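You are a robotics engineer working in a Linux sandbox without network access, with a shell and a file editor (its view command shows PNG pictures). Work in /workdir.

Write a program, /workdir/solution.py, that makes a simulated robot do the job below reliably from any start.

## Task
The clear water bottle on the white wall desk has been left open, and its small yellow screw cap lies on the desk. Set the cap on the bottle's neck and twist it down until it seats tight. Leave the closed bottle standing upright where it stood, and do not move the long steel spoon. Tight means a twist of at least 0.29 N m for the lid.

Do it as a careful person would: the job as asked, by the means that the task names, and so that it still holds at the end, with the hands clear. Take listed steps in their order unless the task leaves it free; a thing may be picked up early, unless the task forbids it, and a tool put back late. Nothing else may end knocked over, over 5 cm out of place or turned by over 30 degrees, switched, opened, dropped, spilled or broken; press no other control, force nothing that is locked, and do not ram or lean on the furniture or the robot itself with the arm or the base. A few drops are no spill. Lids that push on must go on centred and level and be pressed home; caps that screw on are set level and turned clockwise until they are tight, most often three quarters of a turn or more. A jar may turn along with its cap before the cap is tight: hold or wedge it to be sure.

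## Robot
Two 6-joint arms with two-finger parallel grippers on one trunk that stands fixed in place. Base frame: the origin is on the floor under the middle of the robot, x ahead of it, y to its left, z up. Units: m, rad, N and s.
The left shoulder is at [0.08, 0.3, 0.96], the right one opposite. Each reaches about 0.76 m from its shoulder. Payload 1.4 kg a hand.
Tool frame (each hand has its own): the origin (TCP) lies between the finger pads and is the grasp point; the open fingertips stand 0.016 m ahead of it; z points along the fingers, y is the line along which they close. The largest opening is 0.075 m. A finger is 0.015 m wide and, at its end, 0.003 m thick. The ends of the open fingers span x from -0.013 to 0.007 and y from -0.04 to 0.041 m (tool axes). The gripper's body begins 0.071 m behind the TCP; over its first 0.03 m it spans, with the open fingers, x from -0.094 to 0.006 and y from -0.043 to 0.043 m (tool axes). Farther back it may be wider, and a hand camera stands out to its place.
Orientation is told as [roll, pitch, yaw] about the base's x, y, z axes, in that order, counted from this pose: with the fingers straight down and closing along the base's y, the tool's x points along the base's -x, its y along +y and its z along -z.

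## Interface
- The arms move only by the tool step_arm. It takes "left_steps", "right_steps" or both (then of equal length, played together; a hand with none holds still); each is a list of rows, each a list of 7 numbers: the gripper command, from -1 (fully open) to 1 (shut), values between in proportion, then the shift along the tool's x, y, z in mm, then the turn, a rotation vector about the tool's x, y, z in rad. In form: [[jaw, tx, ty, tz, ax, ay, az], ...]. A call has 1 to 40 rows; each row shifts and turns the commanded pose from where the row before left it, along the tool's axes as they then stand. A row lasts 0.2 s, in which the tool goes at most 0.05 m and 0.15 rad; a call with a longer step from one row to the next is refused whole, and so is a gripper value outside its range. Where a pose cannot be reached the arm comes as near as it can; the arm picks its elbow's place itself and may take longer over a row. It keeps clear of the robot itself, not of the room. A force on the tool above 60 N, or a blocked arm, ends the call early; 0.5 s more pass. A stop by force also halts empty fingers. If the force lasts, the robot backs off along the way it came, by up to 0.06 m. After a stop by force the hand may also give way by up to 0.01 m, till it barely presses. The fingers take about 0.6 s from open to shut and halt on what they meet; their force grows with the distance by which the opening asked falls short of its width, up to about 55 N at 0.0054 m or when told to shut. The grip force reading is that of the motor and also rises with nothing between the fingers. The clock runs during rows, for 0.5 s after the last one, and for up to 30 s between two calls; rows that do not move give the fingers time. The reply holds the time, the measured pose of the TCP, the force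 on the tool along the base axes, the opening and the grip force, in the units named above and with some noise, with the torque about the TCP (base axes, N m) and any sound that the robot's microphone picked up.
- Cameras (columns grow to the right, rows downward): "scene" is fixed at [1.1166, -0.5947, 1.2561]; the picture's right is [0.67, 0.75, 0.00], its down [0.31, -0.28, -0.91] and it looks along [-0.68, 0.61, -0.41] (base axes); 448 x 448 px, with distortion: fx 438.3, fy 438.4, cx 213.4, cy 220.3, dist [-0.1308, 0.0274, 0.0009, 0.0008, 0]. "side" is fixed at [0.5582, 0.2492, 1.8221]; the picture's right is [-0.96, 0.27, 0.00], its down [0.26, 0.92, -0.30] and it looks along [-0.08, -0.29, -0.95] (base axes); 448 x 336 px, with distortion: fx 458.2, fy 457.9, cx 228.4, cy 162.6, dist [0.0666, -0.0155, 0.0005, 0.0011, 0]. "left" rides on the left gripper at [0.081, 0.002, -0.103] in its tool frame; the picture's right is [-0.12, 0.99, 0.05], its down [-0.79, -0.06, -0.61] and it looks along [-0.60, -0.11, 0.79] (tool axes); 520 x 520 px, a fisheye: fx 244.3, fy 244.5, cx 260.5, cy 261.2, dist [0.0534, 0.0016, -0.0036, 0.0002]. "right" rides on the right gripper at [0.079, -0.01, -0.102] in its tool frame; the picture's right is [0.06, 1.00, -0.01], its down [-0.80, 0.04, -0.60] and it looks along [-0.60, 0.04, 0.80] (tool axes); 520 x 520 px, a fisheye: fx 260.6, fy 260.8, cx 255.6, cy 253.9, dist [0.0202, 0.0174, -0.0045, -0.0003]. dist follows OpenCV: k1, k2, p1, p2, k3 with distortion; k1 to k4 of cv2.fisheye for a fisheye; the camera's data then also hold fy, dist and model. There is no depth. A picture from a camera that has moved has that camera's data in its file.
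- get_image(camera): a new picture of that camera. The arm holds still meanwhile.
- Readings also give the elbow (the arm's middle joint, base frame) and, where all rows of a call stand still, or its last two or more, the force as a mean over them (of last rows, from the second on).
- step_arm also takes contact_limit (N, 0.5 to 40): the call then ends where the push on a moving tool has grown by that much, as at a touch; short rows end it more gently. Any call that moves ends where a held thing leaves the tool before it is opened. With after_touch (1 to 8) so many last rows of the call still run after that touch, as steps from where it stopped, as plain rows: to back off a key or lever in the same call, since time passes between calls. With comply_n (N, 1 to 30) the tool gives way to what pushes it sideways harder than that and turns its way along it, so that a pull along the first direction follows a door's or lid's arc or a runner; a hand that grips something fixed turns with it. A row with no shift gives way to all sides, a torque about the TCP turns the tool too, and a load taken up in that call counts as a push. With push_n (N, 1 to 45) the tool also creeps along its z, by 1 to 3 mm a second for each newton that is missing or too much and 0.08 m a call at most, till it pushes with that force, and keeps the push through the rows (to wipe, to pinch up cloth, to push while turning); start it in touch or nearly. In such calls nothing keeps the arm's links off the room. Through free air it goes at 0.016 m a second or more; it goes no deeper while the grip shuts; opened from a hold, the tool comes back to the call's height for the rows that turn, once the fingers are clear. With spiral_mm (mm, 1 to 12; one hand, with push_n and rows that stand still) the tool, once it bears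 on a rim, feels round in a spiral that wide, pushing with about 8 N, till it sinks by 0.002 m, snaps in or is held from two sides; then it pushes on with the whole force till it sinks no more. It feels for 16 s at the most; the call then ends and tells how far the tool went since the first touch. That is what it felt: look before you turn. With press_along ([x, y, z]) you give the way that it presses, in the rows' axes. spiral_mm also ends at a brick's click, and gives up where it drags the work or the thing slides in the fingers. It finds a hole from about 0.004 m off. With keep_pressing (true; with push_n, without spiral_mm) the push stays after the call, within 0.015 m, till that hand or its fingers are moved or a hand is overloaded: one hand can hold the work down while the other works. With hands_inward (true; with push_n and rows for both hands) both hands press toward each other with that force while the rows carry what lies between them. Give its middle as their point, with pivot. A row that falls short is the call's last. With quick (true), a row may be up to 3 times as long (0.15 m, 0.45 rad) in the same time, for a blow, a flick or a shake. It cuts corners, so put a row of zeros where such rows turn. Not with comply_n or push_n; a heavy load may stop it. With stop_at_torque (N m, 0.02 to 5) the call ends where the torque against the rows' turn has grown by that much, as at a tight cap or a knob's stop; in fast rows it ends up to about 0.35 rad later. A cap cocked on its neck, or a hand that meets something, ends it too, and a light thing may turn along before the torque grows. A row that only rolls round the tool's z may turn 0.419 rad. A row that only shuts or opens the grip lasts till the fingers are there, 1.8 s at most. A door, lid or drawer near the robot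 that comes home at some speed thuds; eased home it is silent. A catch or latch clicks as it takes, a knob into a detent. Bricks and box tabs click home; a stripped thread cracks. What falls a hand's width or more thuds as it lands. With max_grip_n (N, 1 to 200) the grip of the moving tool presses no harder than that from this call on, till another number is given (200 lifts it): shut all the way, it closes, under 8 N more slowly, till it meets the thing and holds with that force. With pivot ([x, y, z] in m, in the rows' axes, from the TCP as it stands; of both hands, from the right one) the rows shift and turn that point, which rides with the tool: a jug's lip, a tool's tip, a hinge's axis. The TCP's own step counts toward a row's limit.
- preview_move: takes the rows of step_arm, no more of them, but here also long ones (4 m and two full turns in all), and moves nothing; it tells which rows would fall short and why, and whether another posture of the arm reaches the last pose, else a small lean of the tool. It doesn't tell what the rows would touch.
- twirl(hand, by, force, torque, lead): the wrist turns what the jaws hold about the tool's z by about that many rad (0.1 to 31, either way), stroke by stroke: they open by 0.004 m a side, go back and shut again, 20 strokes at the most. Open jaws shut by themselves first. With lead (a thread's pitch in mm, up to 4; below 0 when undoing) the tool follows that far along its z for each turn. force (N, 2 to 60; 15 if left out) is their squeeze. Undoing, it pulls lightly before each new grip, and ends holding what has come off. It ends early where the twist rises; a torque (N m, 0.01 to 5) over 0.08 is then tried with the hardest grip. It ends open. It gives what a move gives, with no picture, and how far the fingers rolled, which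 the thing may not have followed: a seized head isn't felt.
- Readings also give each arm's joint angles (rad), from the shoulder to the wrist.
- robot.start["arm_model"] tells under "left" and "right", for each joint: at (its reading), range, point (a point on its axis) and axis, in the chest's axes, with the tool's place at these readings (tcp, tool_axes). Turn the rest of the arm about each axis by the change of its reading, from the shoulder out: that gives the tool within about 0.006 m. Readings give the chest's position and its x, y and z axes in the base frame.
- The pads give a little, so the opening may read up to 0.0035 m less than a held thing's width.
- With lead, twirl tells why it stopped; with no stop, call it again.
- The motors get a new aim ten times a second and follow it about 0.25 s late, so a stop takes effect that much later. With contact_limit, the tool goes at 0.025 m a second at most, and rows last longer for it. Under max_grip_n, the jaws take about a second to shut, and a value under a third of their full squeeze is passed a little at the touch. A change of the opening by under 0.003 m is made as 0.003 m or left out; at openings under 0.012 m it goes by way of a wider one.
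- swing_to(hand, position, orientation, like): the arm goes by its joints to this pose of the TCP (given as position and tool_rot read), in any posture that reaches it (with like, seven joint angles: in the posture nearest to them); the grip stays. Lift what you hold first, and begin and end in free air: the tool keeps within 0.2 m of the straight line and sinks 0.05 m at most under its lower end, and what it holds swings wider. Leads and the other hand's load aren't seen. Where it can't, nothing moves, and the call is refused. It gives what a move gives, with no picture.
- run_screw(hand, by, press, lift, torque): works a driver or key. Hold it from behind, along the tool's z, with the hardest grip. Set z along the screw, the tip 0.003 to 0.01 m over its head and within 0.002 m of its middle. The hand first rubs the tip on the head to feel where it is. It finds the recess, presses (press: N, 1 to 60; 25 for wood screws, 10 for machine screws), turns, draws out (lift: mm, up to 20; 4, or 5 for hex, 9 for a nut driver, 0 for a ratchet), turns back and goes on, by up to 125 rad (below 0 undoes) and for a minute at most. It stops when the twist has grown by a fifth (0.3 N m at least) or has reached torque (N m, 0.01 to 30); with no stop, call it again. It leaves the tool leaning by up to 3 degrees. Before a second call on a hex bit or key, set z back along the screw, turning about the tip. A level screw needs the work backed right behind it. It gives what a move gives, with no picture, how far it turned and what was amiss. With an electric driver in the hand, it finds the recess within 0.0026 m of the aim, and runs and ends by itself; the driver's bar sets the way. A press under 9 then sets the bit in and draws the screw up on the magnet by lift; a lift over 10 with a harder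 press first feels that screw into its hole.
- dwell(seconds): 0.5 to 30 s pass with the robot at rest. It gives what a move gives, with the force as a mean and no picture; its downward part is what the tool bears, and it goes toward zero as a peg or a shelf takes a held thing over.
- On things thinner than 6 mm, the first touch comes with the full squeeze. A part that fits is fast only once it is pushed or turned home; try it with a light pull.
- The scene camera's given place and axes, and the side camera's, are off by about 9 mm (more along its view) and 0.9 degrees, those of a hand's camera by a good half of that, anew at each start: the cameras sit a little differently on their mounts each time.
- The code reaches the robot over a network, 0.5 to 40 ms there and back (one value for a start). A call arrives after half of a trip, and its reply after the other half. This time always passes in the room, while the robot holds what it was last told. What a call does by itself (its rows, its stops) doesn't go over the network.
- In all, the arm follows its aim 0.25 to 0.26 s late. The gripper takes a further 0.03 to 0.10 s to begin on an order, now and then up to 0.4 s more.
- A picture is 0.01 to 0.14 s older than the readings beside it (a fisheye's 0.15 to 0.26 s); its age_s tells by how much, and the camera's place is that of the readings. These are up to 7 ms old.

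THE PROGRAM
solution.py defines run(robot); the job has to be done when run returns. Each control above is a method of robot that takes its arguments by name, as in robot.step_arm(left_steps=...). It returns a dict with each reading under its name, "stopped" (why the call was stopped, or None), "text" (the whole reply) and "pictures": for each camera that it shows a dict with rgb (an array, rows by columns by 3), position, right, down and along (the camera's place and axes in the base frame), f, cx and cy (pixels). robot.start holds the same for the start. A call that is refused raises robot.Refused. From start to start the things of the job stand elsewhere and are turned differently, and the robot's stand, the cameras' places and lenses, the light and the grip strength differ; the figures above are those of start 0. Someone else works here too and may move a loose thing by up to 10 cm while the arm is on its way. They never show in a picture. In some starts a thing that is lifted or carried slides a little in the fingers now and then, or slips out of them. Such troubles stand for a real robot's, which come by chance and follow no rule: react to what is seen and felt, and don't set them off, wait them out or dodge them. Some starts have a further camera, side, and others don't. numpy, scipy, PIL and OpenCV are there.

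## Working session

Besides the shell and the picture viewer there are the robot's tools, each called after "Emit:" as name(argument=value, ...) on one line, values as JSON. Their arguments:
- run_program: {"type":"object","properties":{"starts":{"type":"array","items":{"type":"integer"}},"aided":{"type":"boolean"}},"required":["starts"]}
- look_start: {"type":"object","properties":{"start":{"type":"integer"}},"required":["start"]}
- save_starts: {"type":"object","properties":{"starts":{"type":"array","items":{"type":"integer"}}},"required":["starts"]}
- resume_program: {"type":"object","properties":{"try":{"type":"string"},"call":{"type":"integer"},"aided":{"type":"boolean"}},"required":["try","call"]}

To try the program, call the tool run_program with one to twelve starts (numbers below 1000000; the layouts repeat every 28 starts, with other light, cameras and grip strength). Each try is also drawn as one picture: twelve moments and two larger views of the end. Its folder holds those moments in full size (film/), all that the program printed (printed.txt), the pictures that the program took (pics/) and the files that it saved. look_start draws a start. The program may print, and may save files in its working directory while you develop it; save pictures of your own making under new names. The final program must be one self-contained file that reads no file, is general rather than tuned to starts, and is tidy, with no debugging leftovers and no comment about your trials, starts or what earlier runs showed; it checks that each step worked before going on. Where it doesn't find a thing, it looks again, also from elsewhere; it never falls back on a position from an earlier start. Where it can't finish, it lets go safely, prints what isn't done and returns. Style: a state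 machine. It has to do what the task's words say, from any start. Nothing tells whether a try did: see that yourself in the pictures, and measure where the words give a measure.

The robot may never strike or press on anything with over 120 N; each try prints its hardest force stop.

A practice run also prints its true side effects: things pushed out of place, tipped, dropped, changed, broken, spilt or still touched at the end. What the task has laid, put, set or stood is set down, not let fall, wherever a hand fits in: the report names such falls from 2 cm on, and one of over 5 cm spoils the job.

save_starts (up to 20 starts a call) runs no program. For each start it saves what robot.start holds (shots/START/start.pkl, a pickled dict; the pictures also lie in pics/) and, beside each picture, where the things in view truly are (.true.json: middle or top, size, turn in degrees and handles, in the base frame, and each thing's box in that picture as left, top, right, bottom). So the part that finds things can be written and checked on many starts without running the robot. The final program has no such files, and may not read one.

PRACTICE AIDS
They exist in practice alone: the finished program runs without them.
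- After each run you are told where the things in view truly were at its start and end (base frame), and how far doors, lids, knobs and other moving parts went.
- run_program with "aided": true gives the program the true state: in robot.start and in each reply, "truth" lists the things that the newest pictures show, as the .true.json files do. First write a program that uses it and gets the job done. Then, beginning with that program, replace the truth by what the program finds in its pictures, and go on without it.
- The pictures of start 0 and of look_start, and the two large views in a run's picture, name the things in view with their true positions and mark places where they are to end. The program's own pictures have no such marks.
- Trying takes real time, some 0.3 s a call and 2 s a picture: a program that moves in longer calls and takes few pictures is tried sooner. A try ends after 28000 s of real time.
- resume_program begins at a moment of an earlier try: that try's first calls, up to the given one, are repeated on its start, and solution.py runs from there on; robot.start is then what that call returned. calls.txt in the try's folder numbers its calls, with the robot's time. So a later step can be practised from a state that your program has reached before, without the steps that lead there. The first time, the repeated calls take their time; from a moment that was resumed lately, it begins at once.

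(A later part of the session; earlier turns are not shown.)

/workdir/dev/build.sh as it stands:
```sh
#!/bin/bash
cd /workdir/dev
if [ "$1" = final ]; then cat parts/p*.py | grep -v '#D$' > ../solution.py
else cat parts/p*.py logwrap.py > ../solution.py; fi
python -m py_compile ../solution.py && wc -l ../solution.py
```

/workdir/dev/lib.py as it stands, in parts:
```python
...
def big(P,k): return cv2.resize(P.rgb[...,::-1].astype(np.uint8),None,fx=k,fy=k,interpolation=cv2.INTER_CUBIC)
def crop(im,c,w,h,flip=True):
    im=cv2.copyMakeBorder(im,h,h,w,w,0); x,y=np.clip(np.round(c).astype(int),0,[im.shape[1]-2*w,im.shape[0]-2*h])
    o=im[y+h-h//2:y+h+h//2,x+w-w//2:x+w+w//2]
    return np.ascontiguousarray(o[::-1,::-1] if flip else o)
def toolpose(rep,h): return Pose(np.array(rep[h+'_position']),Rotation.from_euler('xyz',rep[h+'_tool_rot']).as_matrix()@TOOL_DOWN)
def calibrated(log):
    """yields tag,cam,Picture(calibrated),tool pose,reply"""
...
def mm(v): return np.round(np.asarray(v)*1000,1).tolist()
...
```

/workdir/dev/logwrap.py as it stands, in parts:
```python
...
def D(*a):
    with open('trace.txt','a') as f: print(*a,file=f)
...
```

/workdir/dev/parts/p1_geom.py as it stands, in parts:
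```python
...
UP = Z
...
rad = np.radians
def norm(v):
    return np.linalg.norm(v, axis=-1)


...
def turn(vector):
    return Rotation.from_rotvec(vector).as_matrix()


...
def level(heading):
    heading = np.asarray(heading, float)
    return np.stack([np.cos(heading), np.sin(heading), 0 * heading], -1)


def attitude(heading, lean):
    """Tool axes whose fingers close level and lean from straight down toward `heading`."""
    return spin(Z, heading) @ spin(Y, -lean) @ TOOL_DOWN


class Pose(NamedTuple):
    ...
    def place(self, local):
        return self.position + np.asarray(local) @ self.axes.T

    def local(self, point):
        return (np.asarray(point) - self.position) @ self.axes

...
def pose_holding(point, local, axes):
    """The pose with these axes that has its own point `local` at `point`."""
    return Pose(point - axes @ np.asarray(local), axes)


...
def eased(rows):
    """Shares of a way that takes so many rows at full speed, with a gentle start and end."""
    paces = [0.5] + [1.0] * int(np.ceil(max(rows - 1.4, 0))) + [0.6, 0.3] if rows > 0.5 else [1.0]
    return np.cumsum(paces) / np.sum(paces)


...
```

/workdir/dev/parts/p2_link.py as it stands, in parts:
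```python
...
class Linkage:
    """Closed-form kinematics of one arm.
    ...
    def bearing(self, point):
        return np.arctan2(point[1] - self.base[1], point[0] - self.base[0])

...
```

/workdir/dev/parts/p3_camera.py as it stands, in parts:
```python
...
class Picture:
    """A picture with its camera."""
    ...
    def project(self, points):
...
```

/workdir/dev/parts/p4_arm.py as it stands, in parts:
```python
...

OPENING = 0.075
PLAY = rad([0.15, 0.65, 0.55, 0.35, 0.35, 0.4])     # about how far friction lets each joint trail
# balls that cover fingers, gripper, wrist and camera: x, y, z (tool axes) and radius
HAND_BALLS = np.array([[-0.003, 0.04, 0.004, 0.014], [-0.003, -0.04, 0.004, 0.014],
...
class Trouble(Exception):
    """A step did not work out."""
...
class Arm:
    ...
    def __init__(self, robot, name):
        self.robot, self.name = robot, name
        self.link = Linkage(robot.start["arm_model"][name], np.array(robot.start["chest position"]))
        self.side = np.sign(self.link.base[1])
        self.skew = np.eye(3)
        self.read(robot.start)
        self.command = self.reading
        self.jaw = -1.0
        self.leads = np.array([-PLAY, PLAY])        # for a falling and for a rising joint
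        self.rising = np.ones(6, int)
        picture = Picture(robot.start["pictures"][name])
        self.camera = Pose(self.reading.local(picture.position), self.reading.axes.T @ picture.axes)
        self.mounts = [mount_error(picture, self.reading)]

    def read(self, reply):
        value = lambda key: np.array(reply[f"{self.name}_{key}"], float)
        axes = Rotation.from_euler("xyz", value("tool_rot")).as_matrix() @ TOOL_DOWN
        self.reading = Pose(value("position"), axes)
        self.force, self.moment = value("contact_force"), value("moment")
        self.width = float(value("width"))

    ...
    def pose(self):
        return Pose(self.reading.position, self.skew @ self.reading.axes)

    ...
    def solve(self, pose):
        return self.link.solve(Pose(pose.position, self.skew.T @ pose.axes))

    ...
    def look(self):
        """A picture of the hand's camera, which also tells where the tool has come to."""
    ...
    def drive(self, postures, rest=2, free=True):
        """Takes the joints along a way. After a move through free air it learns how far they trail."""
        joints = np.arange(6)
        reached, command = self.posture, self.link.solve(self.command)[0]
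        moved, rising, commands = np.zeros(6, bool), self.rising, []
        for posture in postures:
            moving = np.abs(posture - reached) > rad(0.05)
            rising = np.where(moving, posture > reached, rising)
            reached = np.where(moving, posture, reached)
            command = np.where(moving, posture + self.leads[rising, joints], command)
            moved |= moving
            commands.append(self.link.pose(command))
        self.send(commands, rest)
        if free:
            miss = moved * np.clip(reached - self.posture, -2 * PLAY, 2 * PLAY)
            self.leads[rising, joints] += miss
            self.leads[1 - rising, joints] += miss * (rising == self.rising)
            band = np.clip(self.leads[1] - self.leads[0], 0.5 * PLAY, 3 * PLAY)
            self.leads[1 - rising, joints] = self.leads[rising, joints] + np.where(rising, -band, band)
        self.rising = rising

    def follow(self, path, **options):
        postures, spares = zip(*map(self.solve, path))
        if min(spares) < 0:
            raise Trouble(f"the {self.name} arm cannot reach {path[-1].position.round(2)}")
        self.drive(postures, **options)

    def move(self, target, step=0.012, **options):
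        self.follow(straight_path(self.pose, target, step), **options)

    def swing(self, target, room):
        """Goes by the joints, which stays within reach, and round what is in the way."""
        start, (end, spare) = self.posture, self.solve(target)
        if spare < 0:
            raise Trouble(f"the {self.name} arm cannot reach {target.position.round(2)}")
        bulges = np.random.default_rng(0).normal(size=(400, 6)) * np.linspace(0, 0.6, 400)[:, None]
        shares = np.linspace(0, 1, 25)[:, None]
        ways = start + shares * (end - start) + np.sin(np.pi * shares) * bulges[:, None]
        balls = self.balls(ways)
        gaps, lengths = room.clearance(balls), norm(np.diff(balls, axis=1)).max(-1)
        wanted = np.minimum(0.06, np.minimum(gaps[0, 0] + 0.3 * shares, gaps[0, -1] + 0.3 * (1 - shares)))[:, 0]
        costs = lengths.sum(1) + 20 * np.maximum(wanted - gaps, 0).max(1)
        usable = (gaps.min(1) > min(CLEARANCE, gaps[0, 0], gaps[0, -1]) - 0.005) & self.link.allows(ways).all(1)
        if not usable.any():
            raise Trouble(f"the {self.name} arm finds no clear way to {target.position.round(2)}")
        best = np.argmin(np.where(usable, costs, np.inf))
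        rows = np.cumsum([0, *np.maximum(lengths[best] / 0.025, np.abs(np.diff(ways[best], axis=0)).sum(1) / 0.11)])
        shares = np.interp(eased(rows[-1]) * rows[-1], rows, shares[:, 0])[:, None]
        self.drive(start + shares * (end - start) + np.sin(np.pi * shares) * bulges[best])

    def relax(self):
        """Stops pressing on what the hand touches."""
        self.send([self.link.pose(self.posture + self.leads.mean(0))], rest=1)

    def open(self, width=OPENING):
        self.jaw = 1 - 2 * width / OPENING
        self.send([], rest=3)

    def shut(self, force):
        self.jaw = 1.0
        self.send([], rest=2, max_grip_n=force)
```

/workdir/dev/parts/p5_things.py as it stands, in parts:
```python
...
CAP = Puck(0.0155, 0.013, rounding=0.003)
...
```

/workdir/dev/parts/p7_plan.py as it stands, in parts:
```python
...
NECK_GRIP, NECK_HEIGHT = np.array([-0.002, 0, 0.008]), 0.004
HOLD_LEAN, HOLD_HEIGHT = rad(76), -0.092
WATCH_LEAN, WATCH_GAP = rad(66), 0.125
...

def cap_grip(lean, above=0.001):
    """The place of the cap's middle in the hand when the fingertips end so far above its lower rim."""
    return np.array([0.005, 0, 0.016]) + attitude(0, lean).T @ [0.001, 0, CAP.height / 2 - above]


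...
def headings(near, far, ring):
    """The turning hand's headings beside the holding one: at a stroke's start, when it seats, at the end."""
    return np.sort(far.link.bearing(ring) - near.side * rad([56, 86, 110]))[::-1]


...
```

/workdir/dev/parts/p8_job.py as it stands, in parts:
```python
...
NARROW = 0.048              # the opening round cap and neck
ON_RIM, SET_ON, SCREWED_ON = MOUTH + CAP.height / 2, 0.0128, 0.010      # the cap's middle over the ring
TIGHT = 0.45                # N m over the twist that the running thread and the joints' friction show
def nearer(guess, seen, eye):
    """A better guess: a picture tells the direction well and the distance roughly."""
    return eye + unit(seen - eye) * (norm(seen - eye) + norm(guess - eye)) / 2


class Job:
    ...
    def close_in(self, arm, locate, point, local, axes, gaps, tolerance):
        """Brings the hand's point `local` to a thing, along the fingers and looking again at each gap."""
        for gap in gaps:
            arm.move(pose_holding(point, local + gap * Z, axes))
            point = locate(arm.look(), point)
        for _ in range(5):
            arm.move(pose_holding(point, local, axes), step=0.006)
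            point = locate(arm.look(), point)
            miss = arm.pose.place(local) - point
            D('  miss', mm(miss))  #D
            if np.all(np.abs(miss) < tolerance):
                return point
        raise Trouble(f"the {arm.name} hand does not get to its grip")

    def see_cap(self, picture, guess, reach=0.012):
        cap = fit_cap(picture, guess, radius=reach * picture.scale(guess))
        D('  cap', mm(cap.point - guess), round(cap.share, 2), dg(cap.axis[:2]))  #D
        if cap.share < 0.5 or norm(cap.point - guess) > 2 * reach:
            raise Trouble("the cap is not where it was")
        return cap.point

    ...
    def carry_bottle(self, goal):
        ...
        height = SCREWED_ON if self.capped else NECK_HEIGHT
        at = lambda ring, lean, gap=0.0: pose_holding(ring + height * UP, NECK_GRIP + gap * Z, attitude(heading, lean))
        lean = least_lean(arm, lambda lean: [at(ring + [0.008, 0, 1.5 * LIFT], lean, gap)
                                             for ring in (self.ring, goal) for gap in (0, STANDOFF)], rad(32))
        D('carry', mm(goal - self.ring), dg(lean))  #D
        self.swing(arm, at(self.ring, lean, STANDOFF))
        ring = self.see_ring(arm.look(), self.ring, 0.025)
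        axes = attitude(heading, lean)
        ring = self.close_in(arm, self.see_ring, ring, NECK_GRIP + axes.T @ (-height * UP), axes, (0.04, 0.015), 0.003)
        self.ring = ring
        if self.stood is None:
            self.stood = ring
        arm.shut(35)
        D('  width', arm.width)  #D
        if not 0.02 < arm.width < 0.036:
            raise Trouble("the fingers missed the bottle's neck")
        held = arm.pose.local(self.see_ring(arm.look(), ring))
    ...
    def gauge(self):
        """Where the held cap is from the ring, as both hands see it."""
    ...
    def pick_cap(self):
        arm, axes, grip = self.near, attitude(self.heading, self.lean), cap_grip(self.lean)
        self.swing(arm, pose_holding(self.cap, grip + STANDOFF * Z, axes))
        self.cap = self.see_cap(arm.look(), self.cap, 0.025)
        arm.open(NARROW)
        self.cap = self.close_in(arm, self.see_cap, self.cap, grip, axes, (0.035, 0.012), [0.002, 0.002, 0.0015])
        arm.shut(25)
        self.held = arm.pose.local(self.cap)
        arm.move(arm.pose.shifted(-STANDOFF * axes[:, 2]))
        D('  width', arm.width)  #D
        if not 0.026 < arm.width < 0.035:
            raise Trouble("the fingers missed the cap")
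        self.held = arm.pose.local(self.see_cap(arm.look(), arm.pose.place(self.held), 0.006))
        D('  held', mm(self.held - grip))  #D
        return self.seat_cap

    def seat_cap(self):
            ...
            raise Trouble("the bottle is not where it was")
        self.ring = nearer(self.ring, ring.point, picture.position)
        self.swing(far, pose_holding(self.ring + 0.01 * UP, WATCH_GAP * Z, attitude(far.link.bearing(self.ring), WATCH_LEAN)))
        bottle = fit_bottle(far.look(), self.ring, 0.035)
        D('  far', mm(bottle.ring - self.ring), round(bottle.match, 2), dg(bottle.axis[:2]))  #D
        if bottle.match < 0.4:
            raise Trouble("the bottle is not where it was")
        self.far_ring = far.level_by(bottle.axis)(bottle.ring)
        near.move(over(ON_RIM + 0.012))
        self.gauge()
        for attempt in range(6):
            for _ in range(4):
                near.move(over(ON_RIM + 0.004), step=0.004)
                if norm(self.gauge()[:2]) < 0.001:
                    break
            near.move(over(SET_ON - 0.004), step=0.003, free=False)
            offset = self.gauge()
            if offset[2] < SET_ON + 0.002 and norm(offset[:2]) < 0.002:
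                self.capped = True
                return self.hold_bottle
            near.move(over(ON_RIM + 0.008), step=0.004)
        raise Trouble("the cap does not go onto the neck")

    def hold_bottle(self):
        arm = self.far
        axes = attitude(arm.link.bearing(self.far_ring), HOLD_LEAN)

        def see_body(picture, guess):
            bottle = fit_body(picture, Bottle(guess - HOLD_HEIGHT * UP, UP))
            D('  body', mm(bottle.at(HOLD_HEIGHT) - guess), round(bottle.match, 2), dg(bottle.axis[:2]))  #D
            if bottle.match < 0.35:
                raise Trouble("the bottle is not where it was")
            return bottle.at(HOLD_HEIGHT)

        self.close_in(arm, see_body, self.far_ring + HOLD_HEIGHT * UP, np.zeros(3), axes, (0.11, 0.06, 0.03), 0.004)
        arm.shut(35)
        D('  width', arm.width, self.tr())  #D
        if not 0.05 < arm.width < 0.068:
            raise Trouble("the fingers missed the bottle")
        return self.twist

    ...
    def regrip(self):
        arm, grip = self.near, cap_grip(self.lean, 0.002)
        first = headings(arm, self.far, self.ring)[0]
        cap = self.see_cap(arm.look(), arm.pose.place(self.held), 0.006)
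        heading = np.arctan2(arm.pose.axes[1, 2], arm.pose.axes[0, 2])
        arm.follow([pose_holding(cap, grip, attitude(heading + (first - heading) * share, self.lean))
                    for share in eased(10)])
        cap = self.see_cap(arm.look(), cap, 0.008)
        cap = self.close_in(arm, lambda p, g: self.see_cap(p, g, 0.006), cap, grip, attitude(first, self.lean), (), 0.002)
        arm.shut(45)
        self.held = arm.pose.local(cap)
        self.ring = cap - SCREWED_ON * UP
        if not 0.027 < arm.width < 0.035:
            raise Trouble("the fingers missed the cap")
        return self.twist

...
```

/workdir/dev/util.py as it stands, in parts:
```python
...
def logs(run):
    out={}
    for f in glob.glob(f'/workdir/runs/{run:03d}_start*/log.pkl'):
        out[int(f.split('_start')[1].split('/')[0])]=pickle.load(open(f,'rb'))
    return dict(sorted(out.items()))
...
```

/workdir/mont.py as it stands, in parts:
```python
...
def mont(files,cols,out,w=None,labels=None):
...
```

View /workdir/runs/011_start3/film.png

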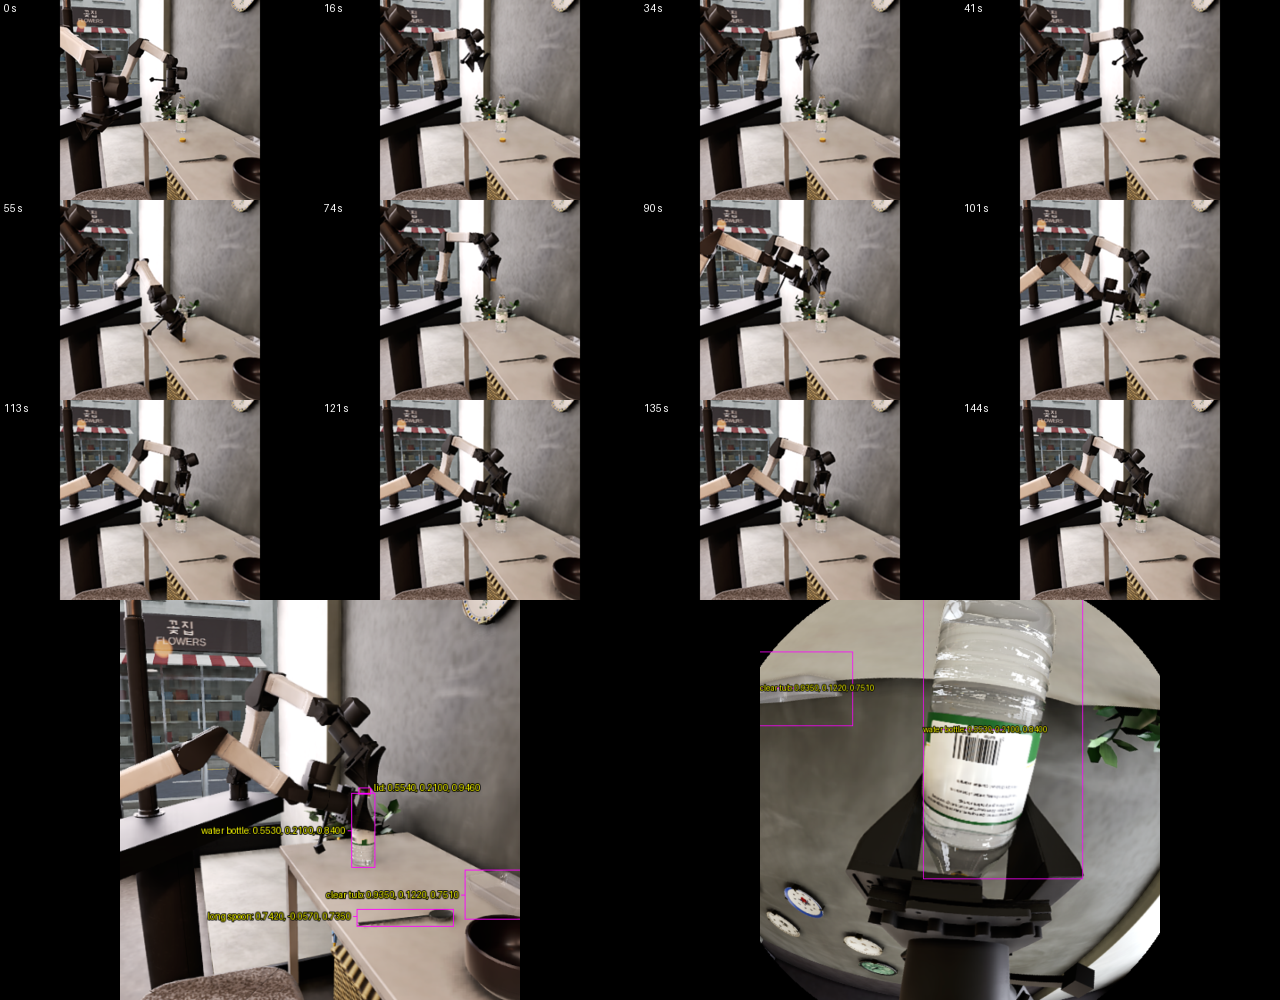

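```bash
cd /workdir/dev; cat > v4.py <<'E'
from lib import *
import sys
# v4.py run start tag cam idxlist zoom
run=int(sys.argv[1]); ims=[];lab=[]
k=float(sys.argv[2])
for spec in sys.argv[3:]:
    s,tagw,cam,idx=spec.split(':'); L=[x for x in calibrated(logs(run)[int(s)]) if x[0]==tagw and x[1]==cam]
    for i in (range(len(L)) if idx=='all' else map(int,idx.split(','))):
        tag,c,P,T,rep=L[i]
        if T is None or k==1: im=big(P,1); im=im if T is None else np.ascontiguousarray(im[::-1,::-1])
        else:
            far=tagw=='seat_cap' and abs(T.axes[2,2])<0.5
            im=crop(big(P,k*(1.5 if far else 1)),P.project(T.place([0.0,0,0.125 if far else 0.016]))*k*(1.5 if far else 1),380,380)
        ims.append(im); lab.append(f'{s} {tag} {c[0]}{i}')
mont(ims,min(4,len(ims)),'/workdir/m1.png',labels=lab)
E
python v4.py 11 3.5 3:regrip:left:0,1,2,5 17:pick_cap:left:6,8 17:regrip:left:-2,-1 17:seat_cap:left:4,-1 17:seat_cap:right:4,-1 3:seat_cap:left:4,-1 3:seat_cap:right:4,-1
cat > v5.py <<'E'
from lib import *
import sys
run=int(sys.argv[1]); s=int(sys.argv[2]); h=sys.argv[3]; tags=sys.argv[4].split(',')
start,L=logs(run)[s]; k=Linkage(start['arm_model'][h],np.array(start['chest position'])); cmd=toolpose(start,h); prev=k.solve(cmd)[0]
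for tag,name,kw,rep in L:
    if name=='step_arm' and h+'_steps' in kw:
        for r in kw[h+'_steps']: cmd=Pose(cmd.place(np.array(r[1:4])/1000),cmd.axes@turn(r[4:]))
        T=toolpose(rep,h); what='step%2d'%len(kw[h+'_steps'])
    elif name=='get_image' and kw['camera']==h:
        P0=Picture(start['pictures'][h]);T0=toolpose(start,h);P=Picture(rep['pictures'][h]); T=pose_holding(P.position,T0.local(P0.position),P.axes@P0.axes.T@T0.axes); what='look  '
    else: continue
    q=k.solve(T)[0]
    if tag in tags: print(tag[:6],what,'%.1f'%rep.get('time_s',0),'moved',np.round(np.degrees(q-prev),2),'lead',np.round(np.degrees(k.solve(cmd)[0]-q),2),mm(T.position))
    prev=q
E
python v5.py 11 17 left pick_cap,seat_cap
```

```text
pick_c step30 46.7 moved [-19.01 -29.16 -19.56  59.7   -1.54   0.18] lead [ 0.11 -0.92  0.44  0.24 -0.01 -0.18] [515.3, 134.9, 843.9]
pick_c look   0.0 moved [ 0.    0.04 -0.04 -0.05 -0.   -0.04] lead [ 0.11 -0.96  0.48  0.29 -0.   -0.13] [515.0, 135.0, 843.9]
pick_c step 3 48.1 moved [ 0.04 -0.11  0.05 -0.01 -0.06  0.1 ] lead [ 0.07 -0.85  0.43  0.3   0.06 -0.23] [515.1, 135.1, 843.3]
pick_c step 9 50.4 moved [ -2.25 -12.67   7.05   4.74   1.37   1.69] lead [-0.34 -0.68  0.34  0.18  0.18  0.3 ] [537.0, 108.9, 788.3]
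pick_c look   0.0 moved [ 0.01  0.02 -0.13  0.15 -0.05 -0.13] lead [-0.35 -0.7   0.47  0.03  0.23  0.43] [536.8, 109.0, 788.0]
pick_c step 6 52.2 moved [-0.8  -3.78  3.2   0.37  0.49  0.65] lead [-0.16 -0.84  0.64  0.25  0.13  0.3 ] [544.0, 99.3, 773.8]
pick_c look   0.0 moved [-0.01  0.03 -0.06  0.01  0.02 -0.09] lead [-0.15 -0.87  0.7   0.24  0.11  0.39] [543.7, 99.4, 773.7]
pick_c step 6 54.0 moved [ 0.35 -2.17  2.8  -1.24 -0.29  0.04] lead [-0.05 -1.09  0.01  1.99 -0.19  0.33] [550.7, 99.1, 767.4]
pick_c look   0.0 moved [-0.04  0.04 -0.17  0.19  0.03 -0.05] lead [-0.01 -1.13  0.19  1.8  -0.22  0.38] [550.4, 99.0, 767.2]
pick_c step 3 55.2 moved [ 0.01 -0.01 -0.14  0.33 -0.08 -0.02] lead [ 0.01 -1.39 -0.86  2.18 -0.14 -0.22] [550.5, 98.8, 767.0]
pick_c look   0.0 moved [-0.04  0.03 -0.09  0.02  0.06 -0.01] lead [ 0.05 -1.41 -0.77  2.16 -0.2  -0.21] [550.0, 98.8, 766.8]
pick_c step 3 56.5 moved [ 0.05  0.02 -0.18  0.37 -0.06  0.  ] lead [ 0.03 -1.75 -0.95  2.57  0.24 -0.21] [550.4, 98.9, 766.8]
pick_c look   0.0 moved [-0.01 -0.01 -0.07  0.08  0.04 -0.03] lead [ 0.03 -1.73 -0.87  2.49  0.2  -0.18] [550.2, 99.0, 766.5]
pick_c step 3 57.7 moved [ 0.04 -0.02  0.11 -0.08 -0.06  0.01] lead [ 0.04 -2.18 -0.09  3.26  0.35 -0.19] [550.6, 99.1, 766.7]
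pick_c look   0.0 moved [-0.01 -0.01 -0.08  0.12  0.01 -0.08] lead [ 0.06 -2.17 -0.    3.14  0.34 -0.11] [550.5, 99.1, 766.4]
pick_c step 3 58.9 moved [ 0.18 -0.05  0.03 -0.01 -0.31 -0.13] lead [-0.08 -2.61  0.05  3.82  0.74  0.02] [550.8, 99.9, 766.2]
pick_c look   0.0 moved [-0.01 -0.01 -0.05  0.07  0.05 -0.04] lead [-0.07 -2.61  0.1   3.75  0.69  0.06] [550.7, 100.0, 766.0]
pick_c step 2 60.9 moved [-0.13 -1.    0.44  3.37 -0.14  0.04] lead [ 0.06 -1.6  -0.34  0.38  0.83  0.02] [560.9, 94.2, 767.1]
pick_c step12 63.8 moved [ -0.31  17.06 -14.38  -1.62   0.91   0.26] lead [-0.12  0.81 -0.74  0.16 -0.04  0.2 ] [515.3, 112.4, 828.5]
pick_c look   0.0 moved [-0.03  0.02 -0.06  0.04 -0.03 -0.08] lead [-0.09  0.79 -0.69  0.13 -0.01  0.28] [515.0, 112.2, 828.4]
seat_c step40 72.8 moved [ 32.32  24.59  18.94 -53.89 -26.68 -34.97] lead [ 0.33 -0.6   0.25  0.03 -0.65 -0.28] [465.9, 318.1, 1031.3]
seat_c step 1 73.5 moved [0. 0. 0. 0. 0. 0.] lead [ 0.33 -0.6   0.25  0.03 -0.65 -0.28] [465.9, 318.1, 1031.3]
seat_c look   0.0 moved [-0.02  0.07 -0.11  0.02  0.05 -0.07] lead [ 0.35 -0.67  0.36  0.01 -0.7  -0.21] [465.6, 318.1, 1031.1]
seat_c step 8 84.3 moved [-3.09 -2.81 -6.61 12.    1.7   3.08] lead [-0.04 -0.76 -0.23  0.3  -0.06  0.26] [487.4, 301.7, 991.5]
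seat_c look   0.0 moved [-0.    0.09 -0.14  0.04 -0.01 -0.07] lead [-0.04 -0.85 -0.09  0.26 -0.05  0.33] [487.0, 301.6, 991.3]
seat_c step 7 86.3 moved [-0.46 -0.27 -1.26  1.2   0.3   0.63] lead [-0.04 -0.58 -0.19 -0.14 -0.11  0.3 ] [486.2, 298.6, 983.6]
seat_c look   0.0 moved [-0.01 -0.    0.01 -0.06  0.03 -0.09] lead [-0.03 -0.58 -0.2  -0.08 -0.14  0.38] [486.1, 298.6, 983.5]
seat_c step 6 88.2 moved [-0.07  0.03 -0.05 -0.1  -0.07  0.45] lead [ 0.03  0.15  0.38 -0.78 -0.68 -0.09] [485.3, 297.6, 983.3]
seat_c look   0.0 moved [ 0.04 -0.04 -0.01 -0.02 -0.07 -0.14] lead [-0.01  0.18  0.39 -0.75 -0.61  0.05] [485.2, 297.8, 983.0]
seat_c step 6 90.0 moved [ 0.22  0.11  0.11 -1.09 -0.28 -0.77] lead [ 0.09  0.31  0.54 -0.56 -0.34 -0.08] [481.9, 298.7, 982.6]
seat_c look   0.0 moved [-0.07 -0.05  0.01 -0.    0.07  0.  ] lead [ 0.15  0.35  0.53 -0.56 -0.41 -0.09] [482.0, 298.4, 982.3]
seat_c step 5 91.7 moved [ 0.03  0.01  0.1  -0.87  0.15  0.25] lead [ 0.19  0.39  0.69 -0.42 -0.2   0.14] [479.1, 298.6, 981.3]
seat_c look   0.0 moved [ 0.    0.05 -0.1   0.06 -0.02 -0.06] lead [ 0.19  0.34  0.79 -0.49 -0.18  0.2 ] [478.9, 298.6, 981.2]
seat_c step 8 93.9 moved [-0.   -0.07 -1.3   3.69 -0.41  0.18] lead [ 0.31 -0.78 -1.17 -0.14 -0.32  0.02] [486.9, 298.2, 979.7]
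seat_c look   0.0 moved [ 0.01  0.01 -0.05 -0.03 -0.03 -0.12] lead [ 0.31 -0.78 -1.12 -0.11 -0.29  0.13] [486.6, 298.2, 979.4]
seat_c step 6 95.8 moved [-0.03 -0.4   3.72 -5.21  0.34  0.2 ] lead [ 0.34 -0.9   0.73 -0.38 -0.07  0.07] [482.9, 298.4, 989.8]
seat_c step 6 97.5 moved [ 0.07 -0.58 -0.79  1.51  0.01 -0.12] lead [ 0.27 -0.78  0.12  0.05 -0.   -0.09] [485.6, 299.3, 983.6]
seat_c look   0.0 moved [ 0.04  0.01 -0.09  0.04 -0.01 -0.13] lead [ 0.23 -0.79  0.21  0.01  0.01  0.03] [485.4, 299.6, 983.2]
seat_c step 6 99.3 moved [ 0.12  0.75 -1.08 -0.33 -0.08  0.11] lead [ 0.14  0.39 -0.12 -0.23  0.09 -0.08] [479.4, 299.5, 981.2]
seat_c look   0.0 moved [-0.05  0.04 -0.12  0.11  0.05 -0.04] lead [ 0.19  0.34  0.   -0.35  0.04 -0.04] [479.3, 299.3, 980.9]
seat_c step 9 101.8 moved [ 0.07 -0.11 -1.94  2.34  0.14 -0.06] lead [ 0.12 -0.78 -1.09  0.9  -0.1  -0.1 ] [479.9, 300.3, 972.3]
seat_c look   0.0 moved [-0.01  0.03 -0.02 -0.01 -0.02 -0.07] lead [ 0.13 -0.82 -1.06  0.91 -0.08 -0.03] [479.8, 300.2, 972.4]
```

View /workdir/m1.png

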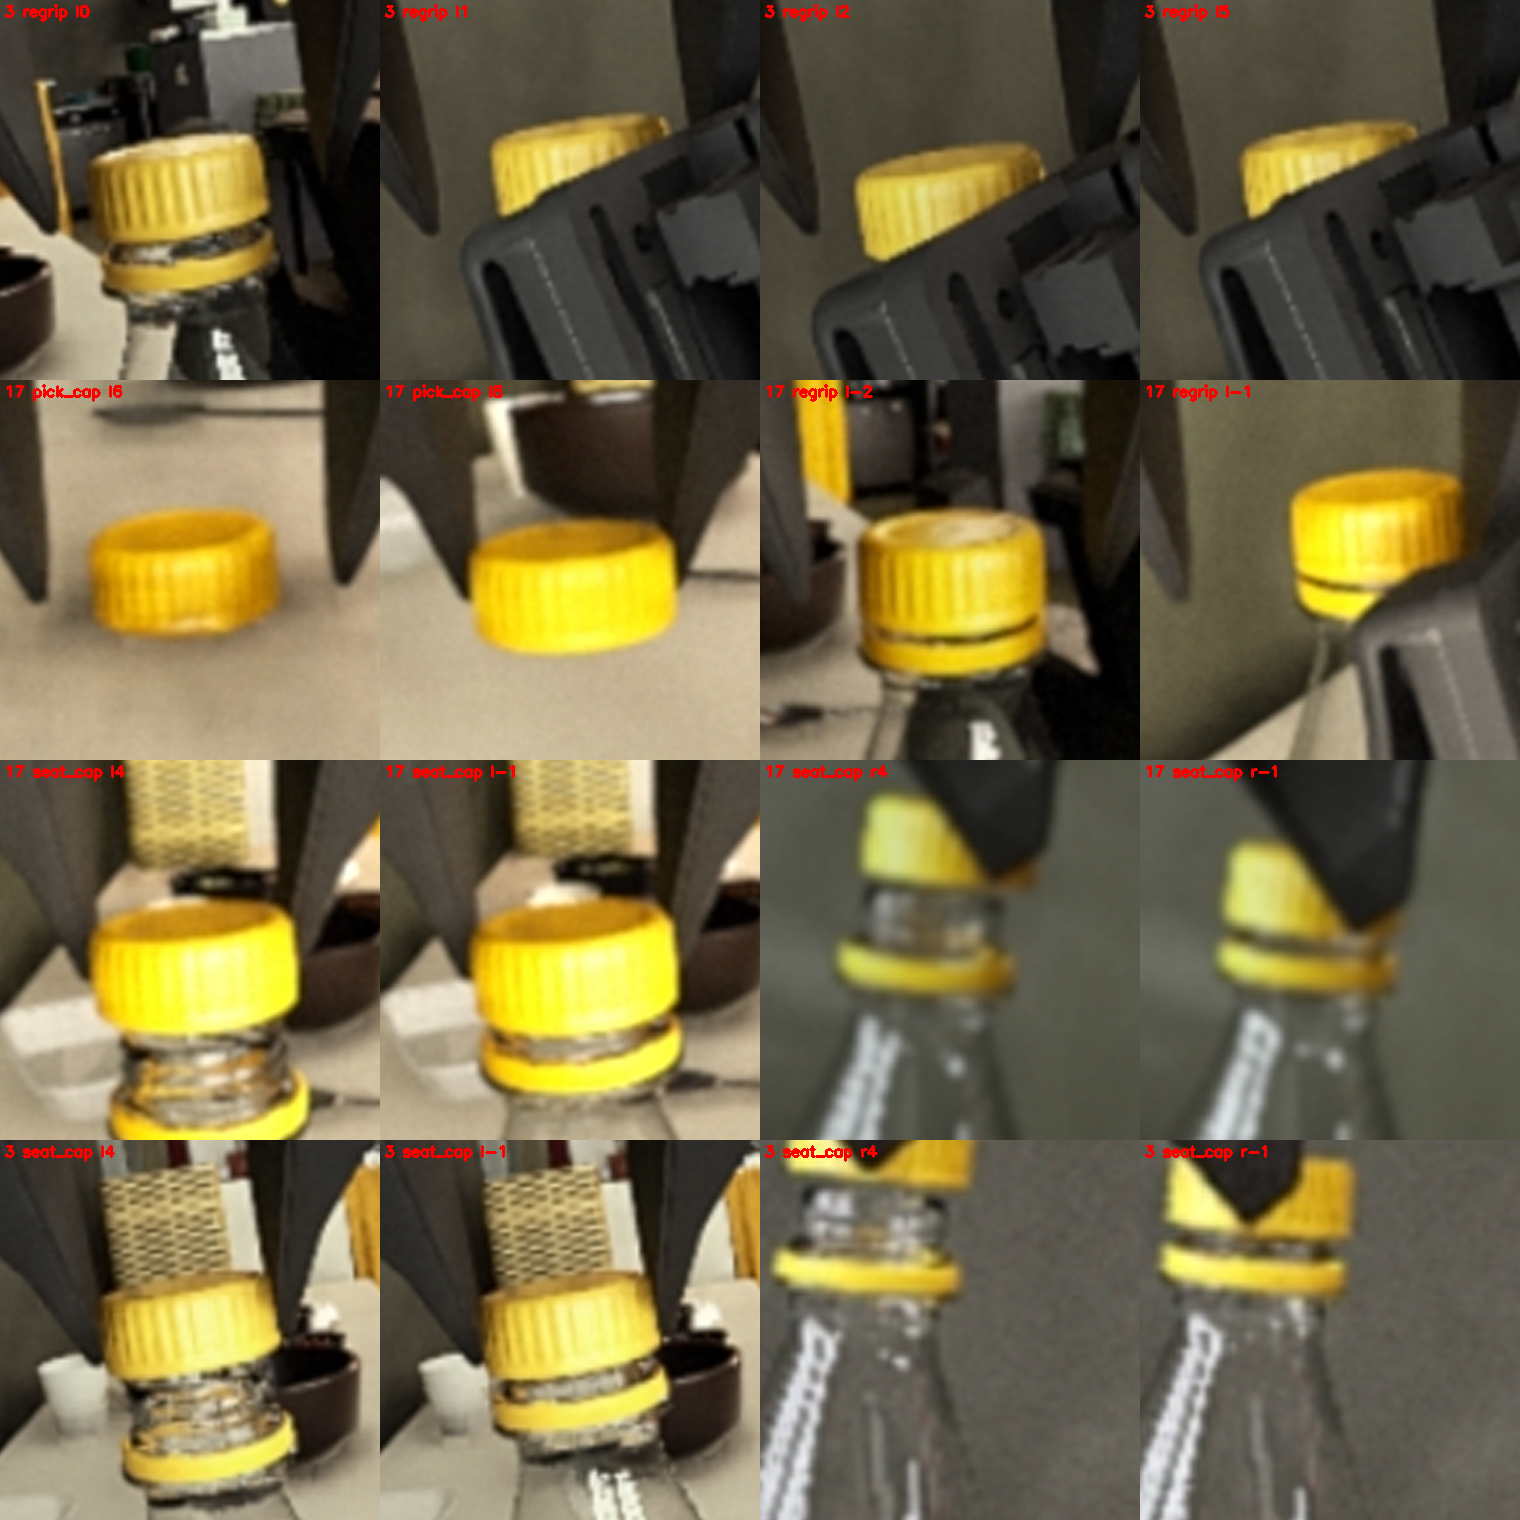

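```bash
cd /workdir/dev; cat > t27.py <<'E'
from lib import *
import sys
for run in map(int,sys.argv[1].split(',')):
  for s,(start,L) in logs(run).items():
    for h in ('left','right'):
        k=Linkage(start['arm_model'][h],np.array(start['chest position'])); cmd=toolpose(start,h); prev=k.solve(cmd)[0]; R=[[[],[]] for _ in range(6)]; jaw=-1; pc=prev
        for tag,name,kw,rep in L:
            if name=='step_arm' and h+'_steps' in kw:
                cs=[k.solve(cmd)[0]]
                for r in kw[h+'_steps']: cmd=Pose(cmd.place(np.array(r[1:4])/1000),cmd.axes@turn(r[4:])); cs.append(k.solve(cmd)[0])
                q=k.solve(toolpose(rep,h))[0]; d=np.diff(cs,axis=0)
                if not tag.startswith(('twist','down','end')) and not np.any(kw[h+'_steps'][-1][1:]):
                  for j in range(6):
                    nz=d[np.abs(d[:,j])>1e-4,j]
                    if len(nz) and abs(q[j]-prev[j])>rad(0.3) and np.sign(nz[-1])==np.sign(q[j]-prev[j]): R[j][int(nz[-1]>0)].append(np.degrees(cs[-1][j]-q[j]))
                prev=q
        f=lambda v:'%5.2f±%.2f'%(np.median(v),1.48*np.median(np.abs(v-np.median(v)))) if len(v)>1 else '     -    '
        if sum(len(x[0]) for x in R)>12: print(run,s,h[0],' | '.join(f(np.array(a))+' '+f(np.array(b)) for a,b in R))
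E
python t27.py 7,8,9,11
```

```text
7 24 l -0.10±0.17      -     | -0.64±0.10  0.77±0.23 | -0.25±0.02  0.35±0.12 | -0.31±0.22  0.46±0.12 | -0.17±0.42  0.03±0.04 | -0.25±0.08  0.14±0.03
7 24 r -0.00±0.12  0.09±0.10 | -0.68±0.24  0.57±0.14 | -0.02±0.63  0.71±0.42 | -0.46±0.27  0.24±0.32 | -0.14±0.12  0.11±0.15 | -0.11±0.22  0.16±0.17
8 17 l -0.32±0.13      -     | -0.70±0.61  0.67±0.16 | -0.31±0.09  0.18±0.16 | -0.38±0.61  0.23±0.12 | -0.15±0.09  0.16±0.12 |      -      0.14±0.27
8 24 l -0.02±0.15      -     | -0.66±0.07  0.51±0.03 | -0.26±0.03  0.53±0.14 | -0.47±0.15  0.54±0.25 | -0.03±0.15 -0.03±0.11 | -0.29±0.07  0.09±0.06
8 24 r -0.19±0.05 -0.01±0.10 | -0.76±0.08  0.68±0.17 |  0.05±0.46  0.75±0.29 | -0.46±0.41  0.03±0.29 | -0.09±0.00  0.24±0.26 | -0.19±0.09  0.19±0.12
9 24 l -0.04±0.19      -     | -0.65±0.08  0.75±0.37 | -0.38±0.07  0.47±0.07 | -0.45±0.21  0.36±0.30 |  0.12±0.03  0.05±0.20 | -0.31±0.05  0.18±0.20
9 24 r -0.06±0.12  0.11±0.16 | -0.62±0.23  0.74±0.17 | -0.32±0.44  0.48±0.38 | -0.32±0.35  0.22±0.14 | -0.22±0.20  0.03±0.21 | -0.33±0.11  0.01±0.13
9 52 l      -          -     | -0.60±0.07  0.56±0.59 |      -      0.24±0.31 | -0.27±0.41  1.16±0.05 | -0.09±0.02 -0.03±0.08 | -0.25±0.05  0.13±0.17
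9 52 r -0.17±0.01  0.16±0.01 | -0.66±0.18  0.29±0.16 | -0.04±0.25  0.46±0.41 | -0.18±0.21  0.34±0.33 | -0.14±0.12  0.24±0.33 | -0.24±0.25  0.31±0.18
11 3 l -0.16±0.09  0.22±0.08 | -0.67±0.11  0.39±0.27 | -0.35±0.36  0.44±0.26 | -0.51±0.18  0.36±0.26 | -0.29±0.26  0.39±0.13 | -0.27±0.22  0.17±0.12
11 3 r      -      0.09±0.07 | -0.92±0.07  0.27±0.05 | -0.07±0.11  0.74±0.25 | -0.51±0.22  0.16±0.40 | -0.07±0.16      -     | -0.22±0.11  0.24±0.15
11 17 l -0.26±0.28  0.08±0.29 | -0.76±0.19  0.26±0.21 | -0.15±0.25  0.51±0.29 | -0.36±0.17  0.18±0.31 | -0.44±0.18  0.04±0.27 | -0.22±0.21  0.34±0.20
11 17 r      -      0.30±0.08 | -0.66±0.20  0.36±0.02 | -0.46±0.37  0.36±0.52 | -0.42±0.08  0.55±0.18 | -0.19±0.05  0.18±0.17 | -0.21±0.11  0.36±0.07
```

```bash
cd /workdir/dev; python - <<'E'
s=open('parts/p4_arm.py').read()
s=s.replace('''PLAY = rad([0.15, 0.65, 0.55, 0.35, 0.35, 0.4])     # about how far friction lets each joint trail
''','''# about how far friction lets each joint trail, when it falls and when it rises
TRAIL = rad([[-0.15, -0.68, -0.3, -0.4, -0.2, -0.25], [0.15, 0.55, 0.5, 0.3, 0.2, 0.22]])
''')
s=s.replace('''        self.leads = np.array([-PLAY, PLAY])        # for a falling and for a rising joint
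''','''        self.leads = TRAIL.copy()
''')
a=s.index("        if free:\n            miss"); b=s.index("    def follow(")
s=s[:a]+'''        if free:
            stuck = np.abs(self.posture - before) < rad(0.1)
            self.leads[rising, joints] += moved * np.where(stuck, 1.0, 0.5) * (reached - self.posture)
            self.leads = np.clip(self.leads, TRAIL - rad(0.7), TRAIL + rad(0.7))
        self.rising = rising

'''+s[b:]
s=s.replace('''        reached, command = self.posture, self.link.solve(self.command)[0]
''','''        before = reached = self.posture
        command = self.link.solve(self.command)[0]
''')
s=s.replace('''    def swing(self, target, room):''','''    def nudge(self, local, shift, joints, **options):
        """Shifts the hand's point `local` a little by few joints: friction holds the others exactly still."""
        start, turns = self.posture, np.eye(6)[joints]
        place = lambda posture: self.link.pose(posture).place(local)
        slopes = np.array([place(start + 1e-4 * one) - place(start) for one in turns]) * 1e4
        counted = ~np.isnan(shift)
        change = np.linalg.lstsq(slopes.T[counted], shift[counted], rcond=0.1)[0] @ turns
        self.drive([start + share * change for share in eased(norm(shift[counted]) / 0.004)], **options)

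    def swing(self, target, room):''')
s=s.replace("OPENING = 0.075\n","OPENING = 0.075\nHEADING, SHOULDER, ELBOW, PITCH = range(4)\n")
open('parts/p4_arm.py','w').write(s)

s=open('parts/p7_plan.py').read()
s=s.replace("rad(76), -0.092","rad(76), -0.108").replace("above=0.001","above=0.002").replace("rad([56, 86, 110])","rad([58, 88, 112])")
open('parts/p7_plan.py','w').write(s)

s=open('parts/p8_job.py').read()
a=s.index("        for gap in gaps:\n            arm.move"); b=s.index("    def see_cap")
s=s[:a]+'''        for gap in gaps:
            arm.move(pose_holding(point, local + gap * Z, axes), step=0.012 if gap else 0.006, free=gap > 0)
            point = locate(arm.look(), point)
        for _ in range(6):
            miss = point - arm.pose.place(local)
            D('  miss', mm(miss))  #D
            if np.all(np.abs(miss) < tolerance):
                arm.relax()
                return point
            arm.nudge(local, miss, [HEADING, SHOULDER, PITCH])
            point = locate(arm.look(), point)
        raise Trouble(f"the {arm.name} hand does not get to its grip")

'''+s[b:]
s=s.replace("(0.04, 0.015), 0.003)","(0.04, 0.015, 0), 0.003)").replace("(0.035, 0.012), [0.002, 0.002, 0.0015])","(0.035, 0.012, 0), 0.002)").replace("(0.11, 0.06, 0.03), 0.004)","(0.11, 0.06, 0.03, 0), [0.0035, 0.0035, 0.006])")
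a=s.index("        near.move(over(ON_RIM + 0.012))"); b=s.index("        raise Trouble(\"the cap does not go onto")
s=s[:a]+'''        near.move(over(ON_RIM + 0.016))
        self.gauge()
        for attempt in range(6):
            near.move(over(ON_RIM + 0.005), step=0.004)
            offset = self.gauge()
            for _ in range(6):
                if norm(offset[:2]) < 0.0008:
                    break
                if offset[2] > ON_RIM + 0.003 + 0.6 * offset @ level(near.link.bearing(self.ring)):
                    near.nudge(self.held, -offset * [1, 1, np.nan], [HEADING, PITCH])
                else:
                    near.nudge(self.held, (ON_RIM + 0.005) * UP - offset, [HEADING, SHOULDER, PITCH])
                offset = self.gauge()
            near.nudge(self.held, np.array([np.nan, np.nan, SET_ON - 0.004 - offset[2]]), [SHOULDER], free=False)
            offset = self.gauge()
            if offset[2] < (SET_ON + ON_RIM) / 2 and norm(offset[:2]) < 0.0025:
                self.capped = True
                return self.hold_bottle
            near.nudge(self.held, np.array([np.nan, np.nan, 0.014]), [SHOULDER], free=False)
'''+s[b:]
a=s.index("        cap = self.see_cap(arm.look(), cap, 0.008)"); b=s.index("        arm.shut(45)")
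s=s[:a]+'''        locate = lambda picture, guess: nearer(guess, self.see_cap(picture, guess, 0.008), picture.position)
        cap = self.close_in(arm, locate, locate(arm.look(), cap), grip, attitude(first, self.lean), (), 0.0025)
'''+s[b:]
s=s.replace("cap_grip(self.lean, 0.002)","cap_grip(self.lean)")
s=s.replace("MOUTH + CAP.height / 2, 0.0128, 0.010","MOUTH + CAP.height / 2, 0.0132, 0.010")
open('parts/p8_job.py','w').write(s)
E
./build.sh
```

```text
1195 ../solution.py
```

Emit:
run_program(starts=[17,7,23], aided=true)

```text
start 17: the program ran to its end; ended at 241 s after 176 calls; force stops 0; side effects: none; picture: runs/012_start17/film.png
truly, at the start (base frame, m): water bottle middle [0.478, 0.3, 0.849], turned -83.0 degrees; long spoon middle [0.71, -0.03, 0.745], turned 40.0 degrees; lid middle [0.559, 0.1, 0.749], turned -40.0 degrees
truly, at the end (base frame, m): water bottle middle [0.479, 0.3, 0.849], turned -84.0 degrees; long spoon middle [0.71, -0.03, 0.745], turned 40.0 degrees; lid middle [0.479, 0.3, 0.953], turned 37.0 degrees
truly, parts that move: hamper lid turns from 0 (shut) to 60 (open) degrees: -0 at the start, -0 to -0 on the way, -0 at the end; cardboard box left flap turns from -90 (shut) to 60 (open) degrees: 59.6 at the start, 59.6 to 59.6 on the way, 59.6 at the end

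start 7: the program ran to its end; ended at 132 s after 79 calls; force stops 0; side effects: desk water was pushed out of place; desk water/cap is still touched; picture: runs/012_start7/film.png
truly, at the start (base frame, m): water bottle middle [0.579, 0.096, 0.844], turned -77.0 degrees; long spoon middle [0.766, -0.108, 0.74], turned 30.0 degrees; lid middle [0.638, 0.046, 0.744], turned -50.0 degrees
truly, at the end (base frame, m): water bottle middle [0.534, 0.191, 0.845], turned -77.0 degrees; long spoon middle [0.766, -0.108, 0.74], turned 30.0 degrees; lid middle [0.535, 0.191, 0.951], turned -69.0 degrees
truly, parts that move: cardboard box left flap turns from -90 (shut) to 60 (open) degrees: 20.4 at the start, 20.4 to 20.4 on the way, 20.4 at the end; hamper lid turns from 0 (shut) to 60 (open) degrees: -0 at the start, -0 to -0 on the way, -0 at the end
Not done: the right hand does not get to its grip

start 23: the program ran to its end; ended at 176 s after 122 calls; force stops 0; side effects: desk water was pushed out of place; desk water/cap is still touched; picture: runs/012_start23/film.png
truly, at the start (base frame, m): water bottle middle [0.733, 0.126, 0.847], turned 29.0 degrees; long spoon middle [0.796, -0.081, 0.743], turned 33.0 degrees; lid middle [0.662, 0.067, 0.747], turned -47.0 degrees
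truly, at the end (base frame, m): water bottle middle [0.572, 0.206, 0.847], turned 30.0 degrees; long spoon middle [0.796, -0.081, 0.743], turned 33.0 degrees; lid middle [0.574, 0.206, 0.954], turned -94.0 degrees; clear tub middle [0.958, 0.084, 0.758], turned 3.0 degrees
truly, parts that move: cardboard box left flap turns from -90 (shut) to 60 (open) degrees: 58.8 at the start, 58.8 to 58.8 on the way, 58.8 at the end; hamper lid turns from 0 (shut) to 60 (open) degrees: -0 at the start, -0 to -0 on the way, -0 at the end
Not done: the right hand does not get to its grip
```

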